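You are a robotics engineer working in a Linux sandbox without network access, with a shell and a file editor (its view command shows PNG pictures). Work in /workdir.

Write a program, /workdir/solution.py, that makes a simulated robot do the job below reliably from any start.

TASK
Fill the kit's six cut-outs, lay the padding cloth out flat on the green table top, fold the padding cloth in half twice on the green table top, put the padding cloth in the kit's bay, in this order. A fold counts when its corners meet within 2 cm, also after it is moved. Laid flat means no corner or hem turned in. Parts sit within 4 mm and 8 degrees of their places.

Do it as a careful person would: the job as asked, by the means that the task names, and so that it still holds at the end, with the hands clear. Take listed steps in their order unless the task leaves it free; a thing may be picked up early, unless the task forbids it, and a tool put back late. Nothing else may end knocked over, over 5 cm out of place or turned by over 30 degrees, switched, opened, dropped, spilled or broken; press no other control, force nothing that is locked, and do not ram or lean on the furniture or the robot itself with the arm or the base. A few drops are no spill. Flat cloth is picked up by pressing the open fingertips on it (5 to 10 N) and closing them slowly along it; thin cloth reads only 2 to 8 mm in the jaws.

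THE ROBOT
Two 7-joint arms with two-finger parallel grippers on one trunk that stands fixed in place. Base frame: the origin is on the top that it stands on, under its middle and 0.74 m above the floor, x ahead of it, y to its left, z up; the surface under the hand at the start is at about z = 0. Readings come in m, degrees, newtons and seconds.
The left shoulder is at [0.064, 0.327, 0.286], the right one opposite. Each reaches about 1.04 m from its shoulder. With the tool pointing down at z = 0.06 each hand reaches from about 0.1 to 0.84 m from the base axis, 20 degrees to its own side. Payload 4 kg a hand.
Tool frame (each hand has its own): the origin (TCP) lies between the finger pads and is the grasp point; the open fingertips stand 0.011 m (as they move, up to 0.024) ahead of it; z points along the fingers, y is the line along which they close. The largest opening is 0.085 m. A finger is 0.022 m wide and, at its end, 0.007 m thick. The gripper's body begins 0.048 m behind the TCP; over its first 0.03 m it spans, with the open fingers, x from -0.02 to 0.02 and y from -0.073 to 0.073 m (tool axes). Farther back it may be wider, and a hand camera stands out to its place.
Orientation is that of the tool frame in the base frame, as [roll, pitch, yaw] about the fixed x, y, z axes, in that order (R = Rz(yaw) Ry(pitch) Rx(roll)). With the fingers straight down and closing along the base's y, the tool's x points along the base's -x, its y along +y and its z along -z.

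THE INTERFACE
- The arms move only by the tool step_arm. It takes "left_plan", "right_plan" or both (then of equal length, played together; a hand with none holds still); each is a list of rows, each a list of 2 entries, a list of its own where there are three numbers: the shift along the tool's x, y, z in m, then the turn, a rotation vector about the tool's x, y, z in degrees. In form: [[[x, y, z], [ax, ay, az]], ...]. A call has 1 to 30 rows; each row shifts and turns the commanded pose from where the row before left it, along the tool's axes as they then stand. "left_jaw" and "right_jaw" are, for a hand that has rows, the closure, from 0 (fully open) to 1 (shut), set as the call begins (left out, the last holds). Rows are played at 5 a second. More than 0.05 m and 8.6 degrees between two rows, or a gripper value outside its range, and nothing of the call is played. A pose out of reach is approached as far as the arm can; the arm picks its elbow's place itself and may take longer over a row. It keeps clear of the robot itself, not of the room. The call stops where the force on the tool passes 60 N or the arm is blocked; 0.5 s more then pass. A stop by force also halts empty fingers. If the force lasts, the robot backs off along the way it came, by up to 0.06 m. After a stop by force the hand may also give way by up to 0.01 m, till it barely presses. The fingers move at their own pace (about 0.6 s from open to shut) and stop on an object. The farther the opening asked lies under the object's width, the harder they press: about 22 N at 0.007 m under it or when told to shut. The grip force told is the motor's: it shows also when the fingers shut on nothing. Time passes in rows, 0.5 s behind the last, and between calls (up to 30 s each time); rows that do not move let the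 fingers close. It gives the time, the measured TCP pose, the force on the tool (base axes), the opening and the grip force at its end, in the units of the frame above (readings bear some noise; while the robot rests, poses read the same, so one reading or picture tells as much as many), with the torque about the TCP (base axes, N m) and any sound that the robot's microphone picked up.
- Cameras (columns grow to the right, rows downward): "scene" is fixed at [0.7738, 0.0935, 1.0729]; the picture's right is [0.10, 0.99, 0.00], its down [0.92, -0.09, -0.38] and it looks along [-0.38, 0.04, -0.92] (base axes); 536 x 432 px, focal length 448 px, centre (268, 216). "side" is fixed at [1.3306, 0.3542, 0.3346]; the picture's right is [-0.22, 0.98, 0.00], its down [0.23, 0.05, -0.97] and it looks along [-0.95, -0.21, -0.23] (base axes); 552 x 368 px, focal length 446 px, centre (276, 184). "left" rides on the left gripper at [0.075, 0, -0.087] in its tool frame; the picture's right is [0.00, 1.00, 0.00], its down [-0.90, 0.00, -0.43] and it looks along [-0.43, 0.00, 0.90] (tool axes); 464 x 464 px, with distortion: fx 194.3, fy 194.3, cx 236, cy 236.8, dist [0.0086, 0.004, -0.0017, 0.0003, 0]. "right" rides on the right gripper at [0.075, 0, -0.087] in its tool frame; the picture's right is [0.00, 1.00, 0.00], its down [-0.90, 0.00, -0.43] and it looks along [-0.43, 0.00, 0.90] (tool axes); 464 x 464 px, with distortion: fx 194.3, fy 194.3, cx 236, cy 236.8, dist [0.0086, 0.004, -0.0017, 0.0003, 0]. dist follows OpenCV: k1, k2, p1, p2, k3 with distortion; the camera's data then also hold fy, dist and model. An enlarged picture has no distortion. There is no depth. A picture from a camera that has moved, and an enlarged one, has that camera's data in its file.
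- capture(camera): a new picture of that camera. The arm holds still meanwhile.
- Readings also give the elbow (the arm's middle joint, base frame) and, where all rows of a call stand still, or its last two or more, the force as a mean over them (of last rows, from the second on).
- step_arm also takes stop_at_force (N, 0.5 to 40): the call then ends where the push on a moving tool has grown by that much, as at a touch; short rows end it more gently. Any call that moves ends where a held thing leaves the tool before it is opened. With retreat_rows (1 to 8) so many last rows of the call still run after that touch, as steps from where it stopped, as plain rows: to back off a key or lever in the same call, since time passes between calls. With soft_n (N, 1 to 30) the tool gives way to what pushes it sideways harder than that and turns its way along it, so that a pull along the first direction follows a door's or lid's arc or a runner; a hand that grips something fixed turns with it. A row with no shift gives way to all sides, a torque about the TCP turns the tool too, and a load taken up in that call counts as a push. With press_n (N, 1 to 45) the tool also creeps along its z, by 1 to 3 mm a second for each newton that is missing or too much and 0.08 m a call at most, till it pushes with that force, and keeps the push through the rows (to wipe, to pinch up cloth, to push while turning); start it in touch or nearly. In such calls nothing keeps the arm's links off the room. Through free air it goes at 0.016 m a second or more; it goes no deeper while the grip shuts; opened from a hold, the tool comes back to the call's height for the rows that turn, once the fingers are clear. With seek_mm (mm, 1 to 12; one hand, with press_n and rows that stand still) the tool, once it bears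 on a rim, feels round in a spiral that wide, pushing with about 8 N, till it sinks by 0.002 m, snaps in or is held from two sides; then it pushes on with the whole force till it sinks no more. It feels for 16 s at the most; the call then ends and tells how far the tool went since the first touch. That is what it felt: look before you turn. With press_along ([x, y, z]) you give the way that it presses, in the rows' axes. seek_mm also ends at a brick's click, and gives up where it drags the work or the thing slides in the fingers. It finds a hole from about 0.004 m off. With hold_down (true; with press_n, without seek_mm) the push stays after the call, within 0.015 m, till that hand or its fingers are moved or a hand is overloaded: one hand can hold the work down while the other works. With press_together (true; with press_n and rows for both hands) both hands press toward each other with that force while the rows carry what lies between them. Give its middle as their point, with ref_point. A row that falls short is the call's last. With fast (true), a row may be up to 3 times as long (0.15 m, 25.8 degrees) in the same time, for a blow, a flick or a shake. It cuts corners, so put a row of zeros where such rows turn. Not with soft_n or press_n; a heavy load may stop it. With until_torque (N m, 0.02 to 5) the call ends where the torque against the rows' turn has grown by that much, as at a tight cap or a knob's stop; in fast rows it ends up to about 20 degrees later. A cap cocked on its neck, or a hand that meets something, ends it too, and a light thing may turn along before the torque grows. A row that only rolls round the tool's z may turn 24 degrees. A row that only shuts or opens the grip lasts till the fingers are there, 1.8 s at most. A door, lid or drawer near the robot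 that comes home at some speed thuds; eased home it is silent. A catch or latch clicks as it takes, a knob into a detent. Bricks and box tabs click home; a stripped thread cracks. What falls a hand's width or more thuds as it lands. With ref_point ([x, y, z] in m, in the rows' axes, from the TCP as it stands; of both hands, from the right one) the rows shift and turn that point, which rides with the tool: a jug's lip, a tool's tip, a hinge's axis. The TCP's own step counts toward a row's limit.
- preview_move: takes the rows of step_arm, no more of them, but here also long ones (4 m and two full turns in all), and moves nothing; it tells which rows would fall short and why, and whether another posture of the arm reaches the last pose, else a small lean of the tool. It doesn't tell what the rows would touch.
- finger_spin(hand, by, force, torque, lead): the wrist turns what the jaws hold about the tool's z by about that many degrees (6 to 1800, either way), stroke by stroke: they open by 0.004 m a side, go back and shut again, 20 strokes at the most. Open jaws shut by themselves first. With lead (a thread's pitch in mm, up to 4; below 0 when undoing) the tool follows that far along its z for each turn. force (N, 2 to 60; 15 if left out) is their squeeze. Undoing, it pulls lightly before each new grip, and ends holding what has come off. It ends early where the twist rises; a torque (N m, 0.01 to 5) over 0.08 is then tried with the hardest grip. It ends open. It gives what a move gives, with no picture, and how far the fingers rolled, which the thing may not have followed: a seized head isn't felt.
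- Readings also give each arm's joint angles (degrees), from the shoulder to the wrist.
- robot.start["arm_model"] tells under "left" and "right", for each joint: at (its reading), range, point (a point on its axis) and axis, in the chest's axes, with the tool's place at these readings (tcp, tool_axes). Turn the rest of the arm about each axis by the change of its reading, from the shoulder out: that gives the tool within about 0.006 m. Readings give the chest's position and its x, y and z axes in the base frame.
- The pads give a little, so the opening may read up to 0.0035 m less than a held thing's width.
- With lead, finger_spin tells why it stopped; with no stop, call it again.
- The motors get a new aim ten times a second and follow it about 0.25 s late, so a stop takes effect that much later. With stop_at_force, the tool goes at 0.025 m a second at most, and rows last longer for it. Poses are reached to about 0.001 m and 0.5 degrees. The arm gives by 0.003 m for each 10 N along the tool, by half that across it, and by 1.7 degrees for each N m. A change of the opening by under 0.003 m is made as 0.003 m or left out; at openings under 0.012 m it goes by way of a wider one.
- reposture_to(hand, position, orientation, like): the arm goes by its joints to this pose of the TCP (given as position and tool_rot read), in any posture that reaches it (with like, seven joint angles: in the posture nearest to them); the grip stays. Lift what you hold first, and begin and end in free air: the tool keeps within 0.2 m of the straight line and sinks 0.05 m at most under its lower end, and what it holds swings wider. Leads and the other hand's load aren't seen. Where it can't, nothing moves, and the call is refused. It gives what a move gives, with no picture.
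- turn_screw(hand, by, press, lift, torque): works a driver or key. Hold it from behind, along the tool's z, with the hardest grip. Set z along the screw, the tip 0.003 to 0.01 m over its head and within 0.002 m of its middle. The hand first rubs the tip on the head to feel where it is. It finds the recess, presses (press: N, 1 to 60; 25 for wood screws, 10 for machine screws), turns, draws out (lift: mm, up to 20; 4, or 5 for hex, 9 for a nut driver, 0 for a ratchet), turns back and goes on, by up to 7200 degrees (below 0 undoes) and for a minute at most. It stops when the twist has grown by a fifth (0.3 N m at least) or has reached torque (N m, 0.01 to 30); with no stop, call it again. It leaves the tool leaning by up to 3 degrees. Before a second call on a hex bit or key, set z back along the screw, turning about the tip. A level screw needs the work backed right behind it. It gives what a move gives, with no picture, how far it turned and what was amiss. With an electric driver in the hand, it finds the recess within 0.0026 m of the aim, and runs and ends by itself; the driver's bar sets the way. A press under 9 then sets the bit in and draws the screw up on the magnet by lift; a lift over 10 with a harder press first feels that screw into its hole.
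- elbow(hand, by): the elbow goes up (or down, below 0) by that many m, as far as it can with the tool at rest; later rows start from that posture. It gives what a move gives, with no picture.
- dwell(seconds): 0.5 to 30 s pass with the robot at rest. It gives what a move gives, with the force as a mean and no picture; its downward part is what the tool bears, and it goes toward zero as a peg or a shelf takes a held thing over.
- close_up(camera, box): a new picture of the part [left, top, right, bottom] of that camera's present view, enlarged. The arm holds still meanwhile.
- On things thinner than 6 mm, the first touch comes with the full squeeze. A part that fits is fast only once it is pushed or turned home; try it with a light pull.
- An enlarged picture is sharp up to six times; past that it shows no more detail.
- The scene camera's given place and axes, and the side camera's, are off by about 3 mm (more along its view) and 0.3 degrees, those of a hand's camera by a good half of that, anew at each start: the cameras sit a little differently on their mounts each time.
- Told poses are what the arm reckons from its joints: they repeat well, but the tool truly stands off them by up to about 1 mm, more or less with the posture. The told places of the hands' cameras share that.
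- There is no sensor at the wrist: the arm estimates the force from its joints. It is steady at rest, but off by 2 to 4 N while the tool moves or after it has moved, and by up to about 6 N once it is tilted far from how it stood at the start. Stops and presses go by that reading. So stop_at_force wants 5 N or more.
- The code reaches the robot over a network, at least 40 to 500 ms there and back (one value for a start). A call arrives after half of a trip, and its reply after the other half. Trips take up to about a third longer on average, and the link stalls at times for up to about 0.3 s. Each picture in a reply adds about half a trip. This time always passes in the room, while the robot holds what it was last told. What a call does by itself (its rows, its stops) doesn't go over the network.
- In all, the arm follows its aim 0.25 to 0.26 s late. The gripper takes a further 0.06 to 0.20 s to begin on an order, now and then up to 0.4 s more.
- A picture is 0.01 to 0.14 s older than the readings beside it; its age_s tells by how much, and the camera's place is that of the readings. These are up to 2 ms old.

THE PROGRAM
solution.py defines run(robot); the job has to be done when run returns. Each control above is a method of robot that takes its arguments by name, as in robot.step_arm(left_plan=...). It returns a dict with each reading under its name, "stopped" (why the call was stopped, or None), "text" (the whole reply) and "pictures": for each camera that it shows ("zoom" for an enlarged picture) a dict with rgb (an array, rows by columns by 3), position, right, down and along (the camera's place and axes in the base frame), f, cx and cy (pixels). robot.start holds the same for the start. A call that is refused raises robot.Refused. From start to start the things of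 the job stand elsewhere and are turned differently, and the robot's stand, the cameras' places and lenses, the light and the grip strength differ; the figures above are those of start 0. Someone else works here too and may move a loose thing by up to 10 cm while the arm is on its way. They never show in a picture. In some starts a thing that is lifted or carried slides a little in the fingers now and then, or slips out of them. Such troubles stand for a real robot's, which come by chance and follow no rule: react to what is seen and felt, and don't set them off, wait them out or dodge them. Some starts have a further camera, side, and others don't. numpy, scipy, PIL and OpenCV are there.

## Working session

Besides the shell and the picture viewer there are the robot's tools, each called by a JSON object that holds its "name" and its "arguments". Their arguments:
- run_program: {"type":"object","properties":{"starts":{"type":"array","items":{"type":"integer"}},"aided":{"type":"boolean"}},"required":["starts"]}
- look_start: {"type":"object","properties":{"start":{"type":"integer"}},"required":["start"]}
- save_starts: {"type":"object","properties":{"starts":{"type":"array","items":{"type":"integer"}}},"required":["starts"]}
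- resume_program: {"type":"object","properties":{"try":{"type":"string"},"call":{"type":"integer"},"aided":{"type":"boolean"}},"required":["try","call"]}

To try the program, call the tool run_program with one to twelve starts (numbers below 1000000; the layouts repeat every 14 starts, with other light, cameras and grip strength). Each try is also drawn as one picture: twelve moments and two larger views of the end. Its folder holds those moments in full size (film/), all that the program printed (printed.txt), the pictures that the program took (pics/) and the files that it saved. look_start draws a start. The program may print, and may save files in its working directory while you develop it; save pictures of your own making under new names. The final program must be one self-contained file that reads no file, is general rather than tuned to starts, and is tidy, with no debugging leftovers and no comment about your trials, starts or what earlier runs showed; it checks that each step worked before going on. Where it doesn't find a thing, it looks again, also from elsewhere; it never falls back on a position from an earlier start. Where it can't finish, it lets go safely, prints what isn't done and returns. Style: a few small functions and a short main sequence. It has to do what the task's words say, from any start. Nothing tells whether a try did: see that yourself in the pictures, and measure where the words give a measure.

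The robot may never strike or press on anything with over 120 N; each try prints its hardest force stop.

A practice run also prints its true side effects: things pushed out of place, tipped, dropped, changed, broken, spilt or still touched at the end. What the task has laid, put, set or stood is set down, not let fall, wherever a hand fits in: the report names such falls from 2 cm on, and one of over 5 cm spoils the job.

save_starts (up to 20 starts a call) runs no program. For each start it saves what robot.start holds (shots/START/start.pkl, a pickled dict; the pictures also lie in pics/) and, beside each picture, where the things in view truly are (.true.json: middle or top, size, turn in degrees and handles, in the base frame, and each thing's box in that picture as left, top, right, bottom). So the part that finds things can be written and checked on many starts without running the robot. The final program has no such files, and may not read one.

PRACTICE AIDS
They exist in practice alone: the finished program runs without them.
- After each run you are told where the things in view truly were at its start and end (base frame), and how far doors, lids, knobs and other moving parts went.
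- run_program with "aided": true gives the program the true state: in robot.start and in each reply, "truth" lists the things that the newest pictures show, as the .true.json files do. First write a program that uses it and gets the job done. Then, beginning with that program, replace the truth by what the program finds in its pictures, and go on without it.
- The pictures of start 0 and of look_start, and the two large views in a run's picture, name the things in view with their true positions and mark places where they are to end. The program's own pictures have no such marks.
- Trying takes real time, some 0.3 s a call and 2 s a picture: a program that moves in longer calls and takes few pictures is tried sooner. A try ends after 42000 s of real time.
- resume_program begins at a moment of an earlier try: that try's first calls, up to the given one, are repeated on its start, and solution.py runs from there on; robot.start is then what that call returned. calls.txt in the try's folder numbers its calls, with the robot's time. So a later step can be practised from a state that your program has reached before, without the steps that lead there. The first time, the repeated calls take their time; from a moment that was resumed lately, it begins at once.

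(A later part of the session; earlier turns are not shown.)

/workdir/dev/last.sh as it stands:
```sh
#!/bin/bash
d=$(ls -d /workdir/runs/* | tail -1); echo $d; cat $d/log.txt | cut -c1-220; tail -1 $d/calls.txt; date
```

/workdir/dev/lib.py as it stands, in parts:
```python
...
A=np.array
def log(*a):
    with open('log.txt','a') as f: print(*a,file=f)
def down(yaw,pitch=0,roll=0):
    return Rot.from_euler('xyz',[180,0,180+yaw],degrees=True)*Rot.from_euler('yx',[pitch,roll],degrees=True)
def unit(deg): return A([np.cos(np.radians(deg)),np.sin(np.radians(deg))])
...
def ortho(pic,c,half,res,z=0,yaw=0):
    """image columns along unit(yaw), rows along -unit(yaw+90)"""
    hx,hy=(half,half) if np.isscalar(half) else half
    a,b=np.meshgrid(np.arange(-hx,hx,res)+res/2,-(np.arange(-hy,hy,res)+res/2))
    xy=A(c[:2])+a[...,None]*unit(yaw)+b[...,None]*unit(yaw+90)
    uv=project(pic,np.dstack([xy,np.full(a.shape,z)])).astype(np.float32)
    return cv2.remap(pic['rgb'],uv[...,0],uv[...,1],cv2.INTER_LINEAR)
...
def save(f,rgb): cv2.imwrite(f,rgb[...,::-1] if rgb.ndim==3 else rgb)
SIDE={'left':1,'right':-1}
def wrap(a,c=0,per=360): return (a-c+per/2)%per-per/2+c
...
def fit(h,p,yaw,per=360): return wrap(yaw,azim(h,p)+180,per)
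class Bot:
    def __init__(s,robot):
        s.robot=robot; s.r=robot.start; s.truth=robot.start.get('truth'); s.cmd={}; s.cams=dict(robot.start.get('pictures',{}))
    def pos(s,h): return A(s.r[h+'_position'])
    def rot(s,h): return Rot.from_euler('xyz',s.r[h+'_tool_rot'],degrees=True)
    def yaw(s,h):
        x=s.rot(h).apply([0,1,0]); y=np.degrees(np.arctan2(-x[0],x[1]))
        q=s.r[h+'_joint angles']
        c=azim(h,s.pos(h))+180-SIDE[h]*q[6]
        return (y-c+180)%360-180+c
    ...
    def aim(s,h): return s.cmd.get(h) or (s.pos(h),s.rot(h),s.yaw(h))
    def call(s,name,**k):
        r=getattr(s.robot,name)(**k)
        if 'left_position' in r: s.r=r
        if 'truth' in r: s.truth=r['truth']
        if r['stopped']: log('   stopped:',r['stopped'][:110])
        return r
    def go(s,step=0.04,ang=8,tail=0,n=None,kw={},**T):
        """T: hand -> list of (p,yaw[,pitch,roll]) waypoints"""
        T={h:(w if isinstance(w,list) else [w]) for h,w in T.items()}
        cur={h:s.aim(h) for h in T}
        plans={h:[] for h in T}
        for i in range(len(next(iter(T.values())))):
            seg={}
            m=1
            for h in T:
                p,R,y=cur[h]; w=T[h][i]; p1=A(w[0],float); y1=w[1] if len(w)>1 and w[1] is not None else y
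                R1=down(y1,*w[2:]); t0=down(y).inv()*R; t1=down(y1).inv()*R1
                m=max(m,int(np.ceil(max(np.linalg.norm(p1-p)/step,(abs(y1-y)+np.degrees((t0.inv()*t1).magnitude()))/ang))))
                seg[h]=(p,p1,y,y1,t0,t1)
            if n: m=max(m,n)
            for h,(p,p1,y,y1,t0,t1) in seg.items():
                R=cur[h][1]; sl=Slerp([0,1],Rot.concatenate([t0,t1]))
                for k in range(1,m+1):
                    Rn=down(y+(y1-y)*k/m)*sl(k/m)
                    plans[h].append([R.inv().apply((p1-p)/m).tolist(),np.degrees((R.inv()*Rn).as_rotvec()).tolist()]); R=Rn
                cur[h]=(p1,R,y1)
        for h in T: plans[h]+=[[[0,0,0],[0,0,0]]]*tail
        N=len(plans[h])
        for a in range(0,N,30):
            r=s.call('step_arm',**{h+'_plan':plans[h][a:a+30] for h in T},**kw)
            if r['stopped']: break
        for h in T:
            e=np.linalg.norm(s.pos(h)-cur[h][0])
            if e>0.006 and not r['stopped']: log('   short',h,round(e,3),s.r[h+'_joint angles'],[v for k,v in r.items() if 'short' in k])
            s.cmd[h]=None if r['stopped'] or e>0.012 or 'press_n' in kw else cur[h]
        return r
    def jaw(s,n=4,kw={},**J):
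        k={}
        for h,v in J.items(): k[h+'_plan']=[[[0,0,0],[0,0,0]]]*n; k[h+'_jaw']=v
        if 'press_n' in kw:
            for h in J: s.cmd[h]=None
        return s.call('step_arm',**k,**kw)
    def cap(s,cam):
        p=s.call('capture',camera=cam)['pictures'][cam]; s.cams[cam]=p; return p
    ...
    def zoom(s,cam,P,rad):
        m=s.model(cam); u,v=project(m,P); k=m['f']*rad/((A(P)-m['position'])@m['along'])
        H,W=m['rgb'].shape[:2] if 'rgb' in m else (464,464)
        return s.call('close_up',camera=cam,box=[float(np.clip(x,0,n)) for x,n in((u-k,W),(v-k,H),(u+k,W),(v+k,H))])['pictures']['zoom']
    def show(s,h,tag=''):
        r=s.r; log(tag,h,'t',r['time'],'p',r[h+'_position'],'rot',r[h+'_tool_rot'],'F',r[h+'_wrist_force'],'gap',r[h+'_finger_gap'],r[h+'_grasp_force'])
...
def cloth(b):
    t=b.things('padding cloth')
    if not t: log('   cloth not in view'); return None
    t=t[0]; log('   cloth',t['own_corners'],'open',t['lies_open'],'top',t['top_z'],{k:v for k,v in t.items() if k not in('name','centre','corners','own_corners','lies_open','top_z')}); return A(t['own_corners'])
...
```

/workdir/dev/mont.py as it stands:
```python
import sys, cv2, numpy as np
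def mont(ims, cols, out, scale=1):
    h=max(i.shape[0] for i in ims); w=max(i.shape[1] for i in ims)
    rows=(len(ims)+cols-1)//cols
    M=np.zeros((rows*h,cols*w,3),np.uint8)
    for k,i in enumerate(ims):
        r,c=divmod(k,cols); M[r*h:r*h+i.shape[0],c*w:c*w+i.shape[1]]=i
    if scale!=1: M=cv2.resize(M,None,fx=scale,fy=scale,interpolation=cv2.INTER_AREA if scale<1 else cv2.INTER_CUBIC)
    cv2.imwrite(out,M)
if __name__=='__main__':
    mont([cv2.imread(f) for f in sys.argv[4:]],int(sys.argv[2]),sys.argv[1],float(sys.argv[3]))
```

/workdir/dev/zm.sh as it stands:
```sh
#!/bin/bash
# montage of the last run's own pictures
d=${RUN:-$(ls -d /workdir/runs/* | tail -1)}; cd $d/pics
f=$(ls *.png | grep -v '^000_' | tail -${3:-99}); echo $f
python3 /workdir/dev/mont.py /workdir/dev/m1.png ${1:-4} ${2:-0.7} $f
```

View /workdir/dev/m1.png

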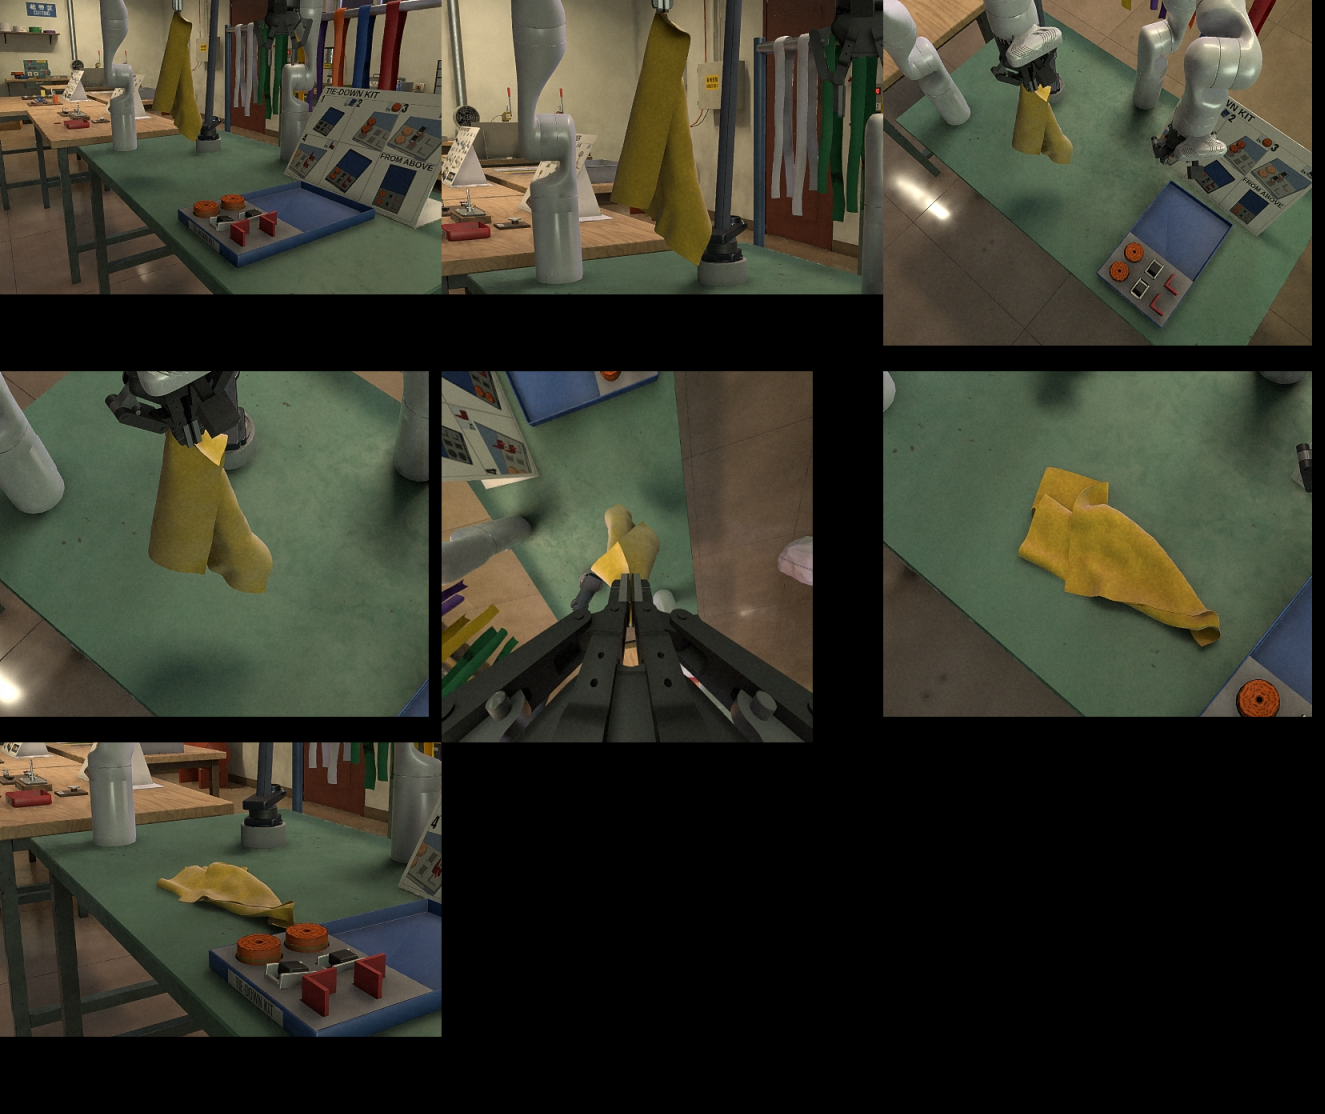

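```bash
cd /workdir; cat > dev/cl.py <<'E'
from lib import *
RES=0.001
def ang(v): return np.degrees(np.arctan2(v[1],v[0]))
def nrm(v): return v/np.linalg.norm(v)
def clothmask(rgb):
    c=cv2.GaussianBlur(rgb.astype(np.float32),(0,0),0.8); R,G,B=c[...,0],c[...,1],c[...,2]; S=R+G+B+10
    return ((R>G*1.0)&((R-B)/S>0.17)&((G-B)/S>0.085)&(G>0.55*R)).astype(np.uint8)
def outline(pic,c,half=0.3,z=0.002,name=None):
    o=ortho(pic,c,half,RES,z); m=clothmask(o)
    m=cv2.morphologyEx(m,cv2.MORPH_OPEN,np.ones((2,2),np.uint8))
    cs,_=cv2.findContours(m,cv2.RETR_EXTERNAL,cv2.CHAIN_APPROX_NONE)
    k=max(cs,key=cv2.contourArea)[:,0].astype(float)
    if name: save(name,o)
    return A(c[:2])+np.c_[(k[:,0]+0.5)*RES-half,half-(k[:,1]+0.5)*RES]
def corner(K,i):
    n=len(K); L=[]
    for s in(1,-1):
        P=K[(i+s*np.arange(60))%n]; d=np.linalg.norm(P-K[i],axis=1); P=P[(d>0.005)&(d<0.035)]
        m=P.mean(0); v=np.linalg.svd(P-m)[2][0]; v*=np.sign(v@(m-K[i])); L.append((m,v))
    t=np.linalg.lstsq(np.c_[L[0][1],-L[1][1]],L[1][0]-L[0][0],rcond=None)[0]; tip=L[0][0]+t[0]*L[0][1]
    if np.linalg.norm(tip-K[i])>0.008: tip=K[i]
    return tip,L[0][1],L[1][1]
def look(b,h,c,z,yaw,rad,name=None):
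    yaw=fit(h,c,yaw); p=A(c[:2])+0.06*unit(yaw)
    b.go(**{h:([*p,z],yaw)})
    return outline(b.zoom(h,[*c[:2],0],rad),c,rad,name=name)
def pinch(b,T,w=0.036,F=7,snap=None):
    """T: hand -> (xy,yaw)"""
    j=1-w/0.085; J={h+'_jaw':j for h in T}
    b.go(**{h:([*p,0.07],y) for h,(p,y) in T.items()},kw=J)
    b.go(**{h:([*p,0.028],y) for h,(p,y) in T.items()},step=0.02)
    b.jaw(**{h:j for h in T},n=6,kw=dict(press_n=F))
    for h in T: b.show(h,'press')
    if snap: snap()
    b.jaw(**{h:1 for h in T},n=4,kw=dict(press_n=F))
    for h in T: b.show(h,'shut')
    if snap: snap()
def hem(h,tip,hd,k,inset=0.016,off=0.0,prefer=None):
    p=tip+hd*inset+k*off
    return p,fit(h,p,ang(hd),180) if prefer is None else wrap(ang(hd),prefer,180)
E
cat > solution.py <<'E'
import sys; sys.path.insert(0,'/workdir/dev')
from cl import *
def run(robot):
    b=Bot(robot); t=time.time()
    yaw=210
    b.go(right=[([0.38,0.2,0.5],yaw),([0.38,0.2,0.41],yaw)],left=[([0.5,0.5,0.4],180),([0.5,0.5,0.4],180)],step=0.03,tail=4)
    b.go(right=[([0.38,-0.06,0.13],yaw),([0.38,-0.17,0.06],yaw)],step=0.02); C=cloth(b)
    K=look(b,'left',[0.38,0.15],0.25,150,0.15,'k1.png'); C=cloth(b)
    tip,d1,d2=corner(K,np.argmax(np.linalg.norm(K-[0.38,-0.17],axis=1))); log(tip,ang(d1),ang(d2))
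    p,y=hem('left',tip,d1,d2); log(p,y)
    pinch(b,{'left':(p,y)},snap=lambda:b.zoom('side',[*p,0.01],0.06))
    b.go(left=([0.3,0.2,0.33],y),right=([0.3,-0.12,0.33],yaw),step=0.03,tail=2)
    b.show('left');b.show('right')
    b.go(left=([0.3,0.25,0.33],y),right=([0.3,-0.2,0.33],yaw),step=0.004,kw=dict(stop_at_force=5))
    b.show('left');b.show('right')
    b.zoom('side',[0.3,0.03,0.22],0.25); cloth(b)
    L,R=b.pos('left'),b.pos('right')
    at=lambda x,z:dict(left=([x,L[1],z],y),right=([x,R[1],z],yaw))
    b.go(**at(0.22,0.27),step=0.02,tail=3)
    b.go(**at(0.40,0.07),step=0.02)
    b.go(**at(0.44,0.04),step=0.02)
    b.zoom('scene',[0.33,0.03,0.0],0.28); cloth(b)
    b.cap('left');b.cap('right')
    log(time.time()-t,b.r['time'])
E
```

```text
(no output)
```

{"name": "resume_program", "arguments": {"try": "010_start0", "call": 67, "aided": true}}

```text
start 0: the program ran to its end; ended at 212 s after 21 calls; force stops 0; side effects: lk cloth is still touched; picture: runs/012_start0/film.png
truly, at the start (base frame, m): lashing coil middle [0.396, -0.081, 0.013], turned -134.0 degrees; small cam buckle middle [0.424, 0.202, 0.01], turned -72.0 degrees; edge guard middle [0.487, 0.149, 0.018], turned -156.0 degrees; lashing coil middle [0.497, -0.009, 0.013], turned 40.0 degrees; small cam buckle middle [0.368, 0.095, 0.01], turned 47.0 degrees; edge guard middle [0.283, 0.094, 0.018], turned -145.0 degrees; padding cloth middle [0.198, -0.143, 0.019], its own corners [[0.172, -0.244, 0.007], [0.242, -0.173, 0.002], [0.282, -0.114, 0.001], [0.143, -0.093, 0.002]], 21% lying open; green table top top [0.276, 0.163, 0.0], turned 45.0 degrees; kit's bay top [0.54, 0.365, 0.004], turned 45.0 degrees; leaflet middle [0.362, 0.521, 0.133], turned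 42.0 degrees; kit tray middle [0.594, 0.311, 0.012], turned 45.0 degrees
truly, at the end (base frame, m): lashing coil middle [0.598, 0.214, 0.029], turned -129.0 degrees; small cam buckle middle [0.649, 0.265, 0.026], turned 45.0 degrees; edge guard middle [0.697, 0.313, 0.034], turned 45.0 degrees; lashing coil middle [0.646, 0.165, 0.029], turned 40.0 degrees; small cam buckle middle [0.699, 0.216, 0.03], turned 45.0 degrees; edge guard middle [0.745, 0.266, 0.034], turned 45.0 degrees; padding cloth middle [0.3, -0.211, 0.023], its own corners [[0.313, -0.086, 0.005], [0.221, -0.29, 0.001], [0.445, -0.167, 0.017], [0.303, -0.268, 0.001]], 28% lying open; green table top top [0.276, 0.163, 0.0], turned 45.0 degrees; kit's bay top [0.54, 0.365, 0.004], turned 45.0 degrees; kit tray middle [0.594, 0.311, 0.012], turned 45.0 degrees; leaflet middle [0.362, 0.521, 0.133], turned 42.0 degrees
```

```bash
cd /workdir; dev/last.sh; dev/zm.sh 3 0.8 9
```

```text
/workdir/runs/012_start0
   short right 0.179 [52.1, 27.2, -3.3, 34.9, 1.9, 117.6, -24.3] []
   short left 0.158 [-20.2, 13.6, -22.5, 81.7, 5.3, 85.6, -2.0] []
   cloth [[0.364, 0.07, 0.005], [0.331, -0.044, 0.029], [0.404, -0.149, 0.017], [0.395, -0.09, 0.001]] open 0.23 top 0.061 {}
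   cloth [[0.364, 0.07, 0.005], [0.331, -0.044, 0.029], [0.404, -0.148, 0.017], [0.395, -0.09, 0.001]] open 0.23 top 0.062 {}
[0.30421444 0.07653565] -97.35285047313987 -4.661055157906581
[0.30216676 0.06066722] 82.64714952686012
press left t 186.9 p [0.3027, 0.06, 0.0257] rot [-179.5, 0.3, -97.4] F [0.0, 1.1, 7.4] gap 0.0368 0.5
shut left t 190.2 p [0.3042, 0.0598, 0.0273] rot [-179.7, 0.1, -97.5] F [0.6, -1.1, 7.6] gap 0.0 17.5
 left t 195.3 p [0.2998, 0.2009, 0.3258] rot [179.7, 0.0, -97.4] F [0.4, 0.8, 0.9] gap 0.0 18.0
 right t 195.3 p [0.3001, -0.1209, 0.3299] rot [-180.0, -0.2, 30.0] F [1.8, -0.6, -0.7] gap 0.0016 22.1
 left t 200.4 p [0.3003, 0.2519, 0.3257] rot [179.7, 0.0, -97.4] F [-1.4, -0.1, 0.7] gap 0.0 17.9
 right t 200.4 p [0.3007, -0.201, 0.3293] rot [-180.0, -0.2, 29.9] F [0.3, 0.0, -0.3] gap 0.0016 22.1
   cloth [[0.315, -0.083, 0.007], [0.227, -0.265, 0.109], [0.321, -0.175, 0.286], [0.323, -0.232, 0.026]] open 0.15 top 0.331 {}
   cloth [[0.313, -0.086, 0.005], [0.221, -0.29, 0.001], [0.445, -0.167, 0.017], [0.303, -0.268, 0.001]] open 0.28 top 0.081 {}
125.83730101585388 209.0
88 211.1 s capture
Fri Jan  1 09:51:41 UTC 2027
099_zoom.png 104_side.png 105_zoom.png 107_zoom.png 111_zoom.png 115_scene.png 116_zoom.png 117_left.png 118_right.png
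```

View /workdir/dev/m1.png

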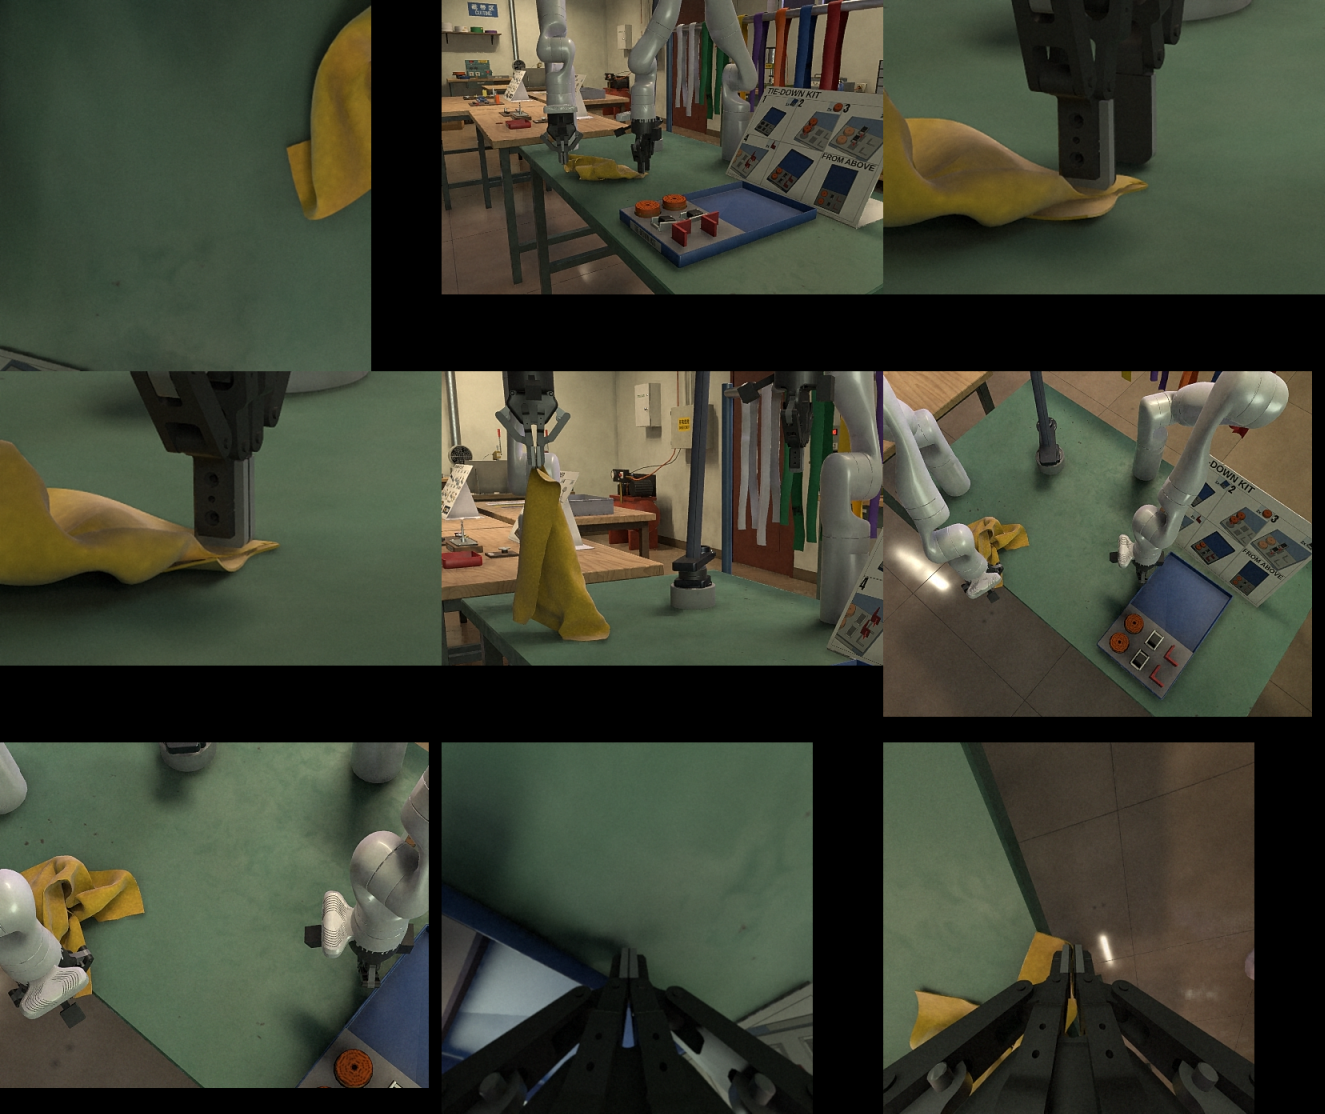

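```bash
cd /workdir; cat >> dev/cl.py <<'E'
def near(K,p): return int(np.argmin(np.linalg.norm(K-A(p[:2]),axis=1)))
def sharp(K,p,r=0.012):
    n=len(K); I=[i for i in range(n) if np.linalg.norm(K[i]-A(p[:2]))<r]
    return max(I,key=lambda i:np.linalg.norm(K[i]-(K[(i+12)%n]+K[i-12])/2))
E
cat > solution.py <<'E'
import sys; sys.path.insert(0,'/workdir/dev')
from cl import *
def run(robot):
    b=Bot(robot); t=time.time()
    K=look(b,'left',[0.33,0.0],0.28,150,0.2,'k1.png'); C=cloth(b)
    T={}
    for h,c in(('right',C[0]),('left',C[1])):
        tip,d1,d2=corner(K,sharp(K,c)); log(tip,ang(d1),ang(d2))
        u=nrm(d1+d2); p=tip+0.024*u; T[h]=(p,fit(h,p,ang(u),180))
    log(T)
    pinch(b,T,w=0.026)
    b.zoom('left',[*T['left'][0],0],0.05);b.zoom('right',[*T['right'][0],0],0.05)
    b.go(left=([*T['left'][0],0.2],None),right=([*T['right'][0],0.2],None),step=0.03)
    b.go(left=([0.33,0.12,0.36],None),right=([0.33,-0.1,0.36],None),step=0.03,tail=2); cloth(b)
    b.zoom('side',[0.3,0.03,0.22],0.25)
    b.show('left');b.show('right')
    b.go(left=([0.33,0.17,0.36],None),right=([0.33,-0.15,0.36],None),step=0.004,kw=dict(stop_at_force=5))
    b.show('left');b.show('right')
    b.zoom('side',[0.3,0.03,0.22],0.25); cloth(b)
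    b.cap('left');b.cap('right')
    log(time.time()-t,b.r['time'])
E
```

```text
(no output)
```

{"name": "resume_program", "arguments": {"try": "011_start0", "call": 79, "aided": true}}

```text
start 0: the program ran to its end; ended at 224 s after 16 calls; force stops 0; side effects: lk cloth is still touched; picture: runs/013_start0/film.png
truly, at the start (base frame, m): lashing coil middle [0.396, -0.081, 0.013], turned -134.0 degrees; small cam buckle middle [0.424, 0.202, 0.01], turned -72.0 degrees; edge guard middle [0.487, 0.149, 0.018], turned -156.0 degrees; lashing coil middle [0.497, -0.009, 0.013], turned 40.0 degrees; small cam buckle middle [0.368, 0.095, 0.01], turned 47.0 degrees; edge guard middle [0.283, 0.094, 0.018], turned -145.0 degrees; padding cloth middle [0.198, -0.143, 0.019], its own corners [[0.172, -0.244, 0.007], [0.242, -0.173, 0.002], [0.282, -0.114, 0.001], [0.143, -0.093, 0.002]], 21% lying open; green table top top [0.276, 0.163, 0.0], turned 45.0 degrees; kit's bay top [0.54, 0.365, 0.004], turned 45.0 degrees; leaflet middle [0.362, 0.521, 0.133], turned 42.0 degrees; kit tray middle [0.594, 0.311, 0.012], turned 45.0 degrees
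truly, at the end (base frame, m): lashing coil middle [0.598, 0.214, 0.029], turned -129.0 degrees; small cam buckle middle [0.649, 0.265, 0.026], turned 45.0 degrees; edge guard middle [0.697, 0.313, 0.034], turned 45.0 degrees; lashing coil middle [0.646, 0.165, 0.029], turned 40.0 degrees; small cam buckle middle [0.699, 0.216, 0.03], turned 45.0 degrees; edge guard middle [0.745, 0.266, 0.034], turned 45.0 degrees; padding cloth middle [0.354, -0.125, 0.146], its own corners [[0.306, -0.16, 0.344], [0.367, -0.178, 0.089], [0.342, -0.015, 0.001], [0.352, -0.184, 0.086]], 13% lying open; green table top top [0.276, 0.163, 0.0], turned 45.0 degrees; kit's bay top [0.54, 0.365, 0.004], turned 45.0 degrees; leaflet middle [0.362, 0.521, 0.133], turned 42.0 degrees
```

```bash
cd /workdir; dev/last.sh; dev/zm.sh 4 0.7 8
```

```text
/workdir/runs/013_start0
   cloth [[0.217, -0.053, 0.001], [0.414, -0.034, 0.001], [0.515, 0.149, 0.014], [0.326, -0.055, 0.001]] open 0.37 top 0.037 {}
[ 0.21484313 -0.05210422] -22.475628041818148 70.12395389085943
[ 0.4145 -0.0345] 68.78418782878818 -136.89656890260645
{'right': (array([ 0.23679807, -0.04240987]), np.float64(203.82416292452064)), 'left': (array([ 0.39461627, -0.02105986]), np.float64(145.94380946309087))}
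press right t 203.4 p [0.2368, -0.0434, 0.0254] rot [-179.9, -0.1, 23.8] F [1.6, -0.7, 6.1] gap 0.0264 0.3
press left t 203.4 p [0.3946, -0.0212, 0.0266] rot [179.9, 0.2, -33.9] F [-1.8, 1.6, 7.3] gap 0.0264 0.6
shut right t 209.9 p [0.2369, -0.0429, 0.0256] rot [180.0, 0.0, 23.8] F [1.2, 0.6, 6.8] gap 0.0023 21.5
shut left t 209.9 p [0.3955, -0.0207, 0.0268] rot [-179.9, -0.2, -34.3] F [-0.3, -0.3, 6.4] gap 0.0 6.5
   stopped: stopped in row 3 (left hand): the held thing left the tool; the commanded pose is now the measured one
   cloth [[0.308, -0.11, 0.344], [0.372, -0.129, 0.089], [0.351, 0.031, 0.001], [0.319, -0.124, 0.086]] open 0.14 top 0.345 {}
 left t 216.1 p [0.3298, 0.1199, 0.3596] rot [-179.9, -0.1, -34.3] F [1.4, 0.6, 0.9] gap 0.0 6.1
 right t 216.1 p [0.3299, -0.0998, 0.3599] rot [179.8, 0.1, 23.8] F [0.7, -0.6, -0.7] gap 0.0023 22.3
 left t 221.5 p [0.3302, 0.1704, 0.3597] rot [-179.9, -0.1, -34.3] F [-0.4, 0.5, -0.1] gap 0.0 5.9
 right t 221.5 p [0.3282, -0.1501, 0.3597] rot [179.8, 0.1, 23.8] F [2.6, -0.7, 0.0] gap 0.0023 21.7
   cloth [[0.306, -0.16, 0.344], [0.366, -0.177, 0.089], [0.342, -0.015, 0.001], [0.355, -0.183, 0.087]] open 0.13 top 0.345 {}
84.70391726493835 221.5
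95 223.1 s capture
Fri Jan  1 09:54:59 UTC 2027
112_zoom.png 118_zoom.png 119_zoom.png 122_side.png 123_zoom.png 126_zoom.png 127_left.png 128_right.png
```

View /workdir/dev/m1.png

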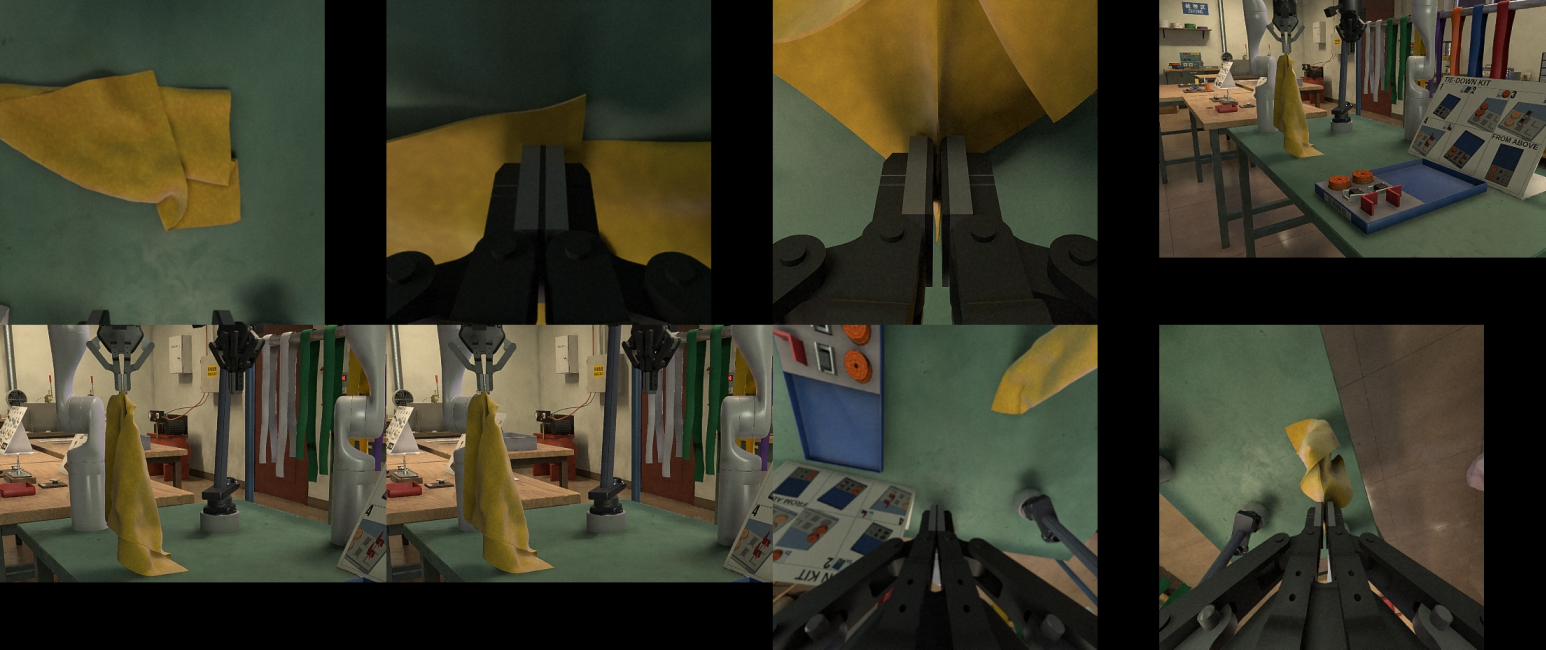

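```bash
cd /workdir; python3 - <<'E'
s=open('dev/lib.py').read()
a=s.index("    def go(s"); e=s.index("    def jaw(s")
s=s[:a]+'''    def go(s,step=0.04,ang=8,tail=0,kw={},**T):
        """T: hand -> list of (p,yaw[,tilt vector xy in degrees]) waypoints"""
        T={h:(w if isinstance(w,list) else [w]) for h,w in T.items()}
        cur={h:s.aim(h) for h in T}
        plans={h:[] for h in T}
        for i in range(len(next(iter(T.values())))):
            seg={}
            for h in T:
                p,R,y=cur[h][:3]; w=T[h][i]; p1=A(w[0],float); y1=w[1] if len(w)>1 and w[1] is not None else y
                t0=(R*down(y).inv()).as_rotvec(degrees=True)
                t1=A([-w[2][1],w[2][0],0.]) if len(w)>2 else lean(h,p1)
                seg[h]=(p,p1,y,y1,t0,t1)
            m=max(max(1,int(np.ceil(max(np.linalg.norm(p1-p)/step,np.hypot(y1-y,np.linalg.norm(t1-t0))/ang)))) for p,p1,y,y1,t0,t1 in seg.values())
            for h,(p,p1,y,y1,t0,t1) in seg.items():
                R=cur[h][1]
                for k in range(1,m+1):
                    Rn=Rot.from_rotvec(t0+(t1-t0)*k/m,degrees=True)*down(y+(y1-y)*k/m)
                    plans[h].append([R.inv().apply((p1-p)/m).tolist(),np.degrees((R.inv()*Rn).as_rotvec()).tolist()]); R=Rn
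                cur[h]=(p1,R,y1)
        for h in T: plans[h]+=[[[0,0,0],[0,0,0]]]*tail
        N=len(plans[h])
        for a in range(0,N,30):
            r=s.call('step_arm',**{h+'_plan':plans[h][a:a+30] for h in T},**kw)
            if r['stopped']: break
        for h in T:
            e=np.linalg.norm(s.pos(h)-cur[h][0])
            if e>0.006 and not r['stopped']: log('   short',h,round(e,3),cur[h][0],s.r[h+'_joint angles'],r['text'][:200] if e>0.012 else '')
            s.cmd[h]=None if r['stopped'] or e>0.012 or 'press_n' in kw else cur[h]
        return r
'''+s[e:]
s=s.replace("class Bot:",'''def lean(h,p):
    d=A(p[:2])-[0.062,0.33*SIDE[h]]; r=np.linalg.norm(d)
    for phi in sorted(range(-50,51),key=abs):
        rw=r-0.31*np.sin(np.radians(phi)); dz=p[2]+0.31*np.cos(np.radians(phi))-0.286; D=np.hypot(rw,dz)
        if not 0.262<D<0.715: continue
        up=np.degrees(np.arctan2(rw,dz)-np.arccos((0.421**2+D*D-0.315**2)/(2*0.421*D)))
        bend=np.degrees(np.arccos((D*D-0.421**2-0.315**2)/(2*0.421*0.315)))
        if up>0 and 180-up-bend-phi<110: break
    return A([d[1],-d[0],0])/r*phi
class Bot:''')
s=s.replace("""        x=s.rot(h).apply([0,1,0]); y=np.degrees(np.arctan2(-x[0],x[1]))
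""","""        qq=(s.rot(h)*down(0).inv()).as_quat(); y=np.degrees(2*np.arctan2(qq[2],qq[3]))
""")
open('dev/lib.py','w').write(s)
E
cat > solution.py <<'E'
import sys; sys.path.insert(0,'/workdir/dev')
from cl import *
def run(robot):
    b=Bot(robot); t=time.time()
    b.go(left=([0.5,0.5,0.35],180),right=([0.36,-0.1,0.45],None))
    b.go(right=[([0.37,0.23,0.45],None),([0.37,0.23,0.41],None)],step=0.03,tail=4); cloth(b)
    b.go(right=[([0.37,0.0,0.2],None),([0.37,-0.17,0.08],None)],step=0.02); C=cloth(b)
    b.zoom('scene',[0.37,0.03,0.0],0.25)
    K=look(b,'left',[0.37,0.15],0.25,150,0.15,'k1.png'); C=cloth(b)
    tip,d1,d2=corner(K,np.argmax(np.linalg.norm(K-[0.37,-0.17],axis=1))); log(tip,ang(d1),ang(d2))
    log(time.time()-t,b.r['time'])
E
```

```text
(no output)
```

{"name": "resume_program", "arguments": {"try": "013_start0", "call": 95, "aided": true}}

```text
start 0: the program ran to its end; ended at 242 s after 7 calls; force stops 0; side effects: lk cloth is still touched; picture: runs/014_start0/film.png
truly, at the start (base frame, m): lashing coil middle [0.396, -0.081, 0.013], turned -134.0 degrees; small cam buckle middle [0.424, 0.202, 0.01], turned -72.0 degrees; edge guard middle [0.487, 0.149, 0.018], turned -156.0 degrees; lashing coil middle [0.497, -0.009, 0.013], turned 40.0 degrees; small cam buckle middle [0.368, 0.095, 0.01], turned 47.0 degrees; edge guard middle [0.283, 0.094, 0.018], turned -145.0 degrees; padding cloth middle [0.198, -0.143, 0.019], its own corners [[0.172, -0.244, 0.007], [0.242, -0.173, 0.002], [0.282, -0.114, 0.001], [0.143, -0.093, 0.002]], 21% lying open; green table top top [0.276, 0.163, 0.0], turned 45.0 degrees; kit's bay top [0.54, 0.365, 0.004], turned 45.0 degrees; leaflet middle [0.362, 0.521,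 0.133], turned 42.0 degrees; kit tray middle [0.594, 0.311, 0.012], turned 45.0 degrees
truly, at the end (base frame, m): lashing coil middle [0.598, 0.214, 0.029], turned -129.0 degrees; small cam buckle middle [0.649, 0.265, 0.026], turned 45.0 degrees; edge guard middle [0.697, 0.313, 0.034], turned 45.0 degrees; lashing coil middle [0.646, 0.165, 0.029], turned 40.0 degrees; small cam buckle middle [0.699, 0.216, 0.03], turned 45.0 degrees; edge guard middle [0.745, 0.266, 0.034], turned 45.0 degrees; padding cloth middle [0.394, 0.016, 0.015], its own corners [[0.348, -0.178, 0.064], [0.462, 0.091, 0.015], [0.377, 0.155, 0.001], [0.409, 0.028, 0.01]], 34% lying open; green table top top [0.276, 0.163, 0.0], turned 45.0 degrees; kit's bay top [0.54, 0.365, 0.004], turned 45.0 degrees; leaflet middle [0.362, 0.521, 0.133], turned 42.0 degrees; kit tray middle [0.594, 0.311, 0.012], turned 45.0 degrees
```

```bash
cd /workdir; dev/last.sh; dev/zm.sh 3 0.8 3
```

```text
/workdir/runs/014_start0
   cloth [[0.35, 0.224, 0.391], [0.463, 0.284, 0.139], [0.367, 0.242, 0.001], [0.405, 0.186, 0.143]] open 0.08 top 0.399 {}
   cloth [[0.348, -0.178, 0.064], [0.462, 0.091, 0.015], [0.377, 0.155, 0.001], [0.409, 0.028, 0.01]] open 0.34 top 0.064 {}
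   cloth [[0.348, -0.178, 0.064], [0.462, 0.091, 0.015], [0.377, 0.155, 0.001], [0.409, 0.028, 0.01]] open 0.34 top 0.065 {}
[0.41044688 0.1763365 ] -141.51616823289106 -47.5580025118748
55.47649669647217 241.5
102 241.9 s close_up
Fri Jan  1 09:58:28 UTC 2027
134_scene.png 135_zoom.png 137_zoom.png
```

View /workdir/dev/m1.png

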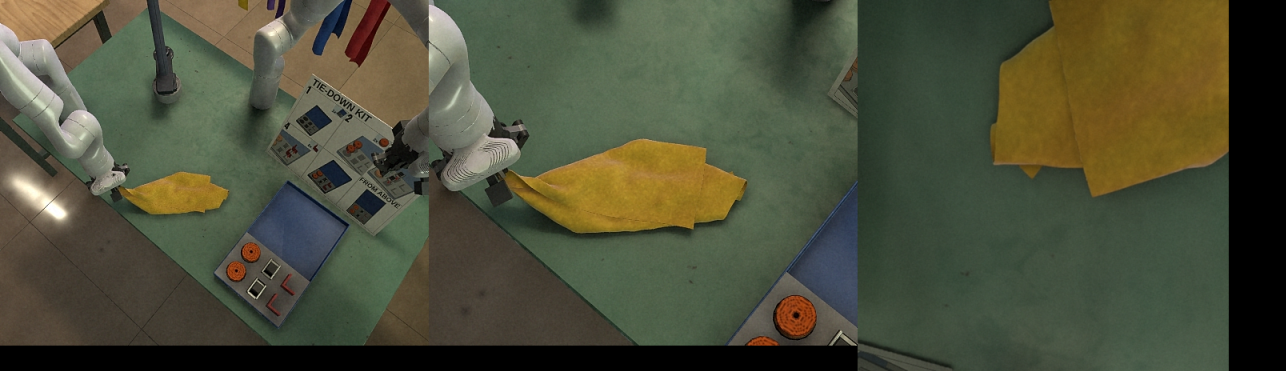

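```bash
cd /workdir; cat > solution.py <<'E'
import sys; sys.path.insert(0,'/workdir/dev')
from cl import *
def run(robot):
    b=Bot(robot); t=time.time()
    b.go(left=([0.5,0.5,0.35],180))
    b.go(right=[([0.37,0.0,0.3],None),([0.37,0.15,0.46],None),([0.37,0.27,0.46],None)],step=0.04,tail=2); cloth(b)
    b.go(right=[([0.37,0.15,0.36],None),([0.37,-0.05,0.31],None),([0.37,-0.18,0.18],None)],step=0.03); C=cloth(b)
    b.zoom('scene',[0.37,0.03,0.0],0.25)
    K=look(b,'left',[0.37,0.1],0.2,150,0.12,'k1.png'); C=cloth(b)
    tip,d1,d2=corner(K,np.argmax(K[:,1])); log(tip,ang(d1),ang(d2))
    u=nrm(d1+d2); p=tip+0.028*u; y=fit('left',p,ang(u)+90,180)
    pinch(b,{'left':(p,y)},w=0.026)
    b.zoom('left',[*p,0],0.05)
    b.go(left=([*p,0.2],None),right=([0.37,-0.18,0.2],None),step=0.03)
    b.go(left=([0.3,0.23,0.33],fit('left',p,90,180)),right=([0.3,-0.12,0.33],None),step=0.03,tail=2); cloth(b)
    b.zoom('side',[0.3,0.03,0.22],0.25)
    b.show('left');b.show('right')
    b.go(left=([0.3,0.26,0.33],None),right=([0.3,-0.15,0.33],None),step=0.004,kw=dict(stop_at_force=5))
    b.show('left');b.show('right')
    b.zoom('side',[0.3,0.03,0.22],0.25); cloth(b)
    log(time.time()-t,b.r['time'])
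E
```

```text
(no output)
```

{"name": "resume_program", "arguments": {"try": "014_start0", "call": 102, "aided": true}}

```text
start 0: the program ran to its end; ended at 280 s after 18 calls; force stops 0; side effects: lk cloth is still touched; picture: runs/015_start0/film.png
truly, at the start (base frame, m): lashing coil middle [0.396, -0.081, 0.013], turned -134.0 degrees; small cam buckle middle [0.424, 0.202, 0.01], turned -72.0 degrees; edge guard middle [0.487, 0.149, 0.018], turned -156.0 degrees; lashing coil middle [0.497, -0.009, 0.013], turned 40.0 degrees; small cam buckle middle [0.368, 0.095, 0.01], turned 47.0 degrees; edge guard middle [0.283, 0.094, 0.018], turned -145.0 degrees; padding cloth middle [0.198, -0.143, 0.019], its own corners [[0.172, -0.244, 0.007], [0.242, -0.173, 0.002], [0.282, -0.114, 0.001], [0.143, -0.093, 0.002]], 21% lying open; green table top top [0.276, 0.163, 0.0], turned 45.0 degrees; kit's bay top [0.54, 0.365, 0.004], turned 45.0 degrees; leaflet middle [0.362, 0.521, 0.133], turned 42.0 degrees; kit tray middle [0.594, 0.311, 0.012], turned 45.0 degrees
truly, at the end (base frame, m): lashing coil middle [0.598, 0.214, 0.029], turned -129.0 degrees; small cam buckle middle [0.649, 0.265, 0.026], turned 45.0 degrees; edge guard middle [0.697, 0.313, 0.034], turned 45.0 degrees; lashing coil middle [0.646, 0.165, 0.029], turned 40.0 degrees; small cam buckle middle [0.699, 0.216, 0.03], turned 45.0 degrees; edge guard middle [0.745, 0.266, 0.034], turned 45.0 degrees; padding cloth middle [0.328, -0.119, 0.114], its own corners [[0.278, -0.16, 0.314], [0.355, -0.097, 0.032], [0.354, 0.003, 0.001], [0.298, -0.182, 0.058]], 20% lying open; green table top top [0.276, 0.163, 0.0], turned 45.0 degrees; kit's bay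 top [0.54, 0.365, 0.004], turned 45.0 degrees; leaflet middle [0.362, 0.521, 0.133], turned 42.0 degrees
```

```bash
cd /workdir; dev/last.sh; dev/zm.sh 3 0.8 6
```

```text
/workdir/runs/015_start0
   cloth [[0.352, 0.267, 0.439], [0.425, 0.346, 0.177], [0.375, 0.262, 0.048], [0.375, 0.227, 0.199]] open 0.11 top 0.452 {}
   cloth [[0.347, -0.19, 0.164], [0.401, 0.009, 0.004], [0.389, 0.139, 0.001], [0.396, -0.105, 0.002]] open 0.4 top 0.164 {}
   cloth [[0.348, -0.189, 0.164], [0.401, 0.009, 0.004], [0.389, 0.139, 0.001], [0.396, -0.105, 0.002]] open 0.4 top 0.164 {}
[0.39034712 0.13770577] -145.98293152585632 -53.64342058500916
press left t 265.7 p [0.3868, 0.1108, 0.0256] rot [-179.8, -0.2, -9.7] F [-0.9, 1.6, 8.1] gap 0.026 0.1
shut left t 268.2 p [0.3882, 0.1102, 0.0258] rot [-180.0, -0.3, -9.8] F [0.6, 0.4, 7.5] gap 0.0 13.4
   cloth [[0.278, -0.13, 0.314], [0.359, -0.074, 0.033], [0.374, 0.022, 0.001], [0.294, -0.149, 0.061]] open 0.2 top 0.314 {}
 left t 275.1 p [0.2996, 0.2287, 0.3266] rot [170.5, 3.8, -90.2] F [0.5, 0.6, 0.2] gap 0.0 14.2
 right t 275.1 p [0.3004, -0.1199, 0.3301] rot [-179.8, 0.0, 23.8] F [1.4, 0.7, -2.4] gap 0.0023 22.2
 left t 278.8 p [0.3001, 0.2588, 0.3271] rot [169.3, 3.3, -90.2] F [0.1, 0.6, 0.7] gap 0.0 13.6
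 right t 278.8 p [0.3002, -0.1504, 0.3293] rot [179.7, 1.8, 23.8] F [1.1, -0.1, -1.3] gap 0.0023 21.7
   cloth [[0.278, -0.16, 0.315], [0.354, -0.096, 0.032], [0.354, 0.003, 0.001], [0.297, -0.177, 0.058]] open 0.2 top 0.315 {}
100.3100938796997 278.8
120 279.2 s close_up
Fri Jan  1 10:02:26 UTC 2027
145_zoom.png 147_zoom.png 152_zoom.png 156_side.png 157_zoom.png 159_zoom.png
```

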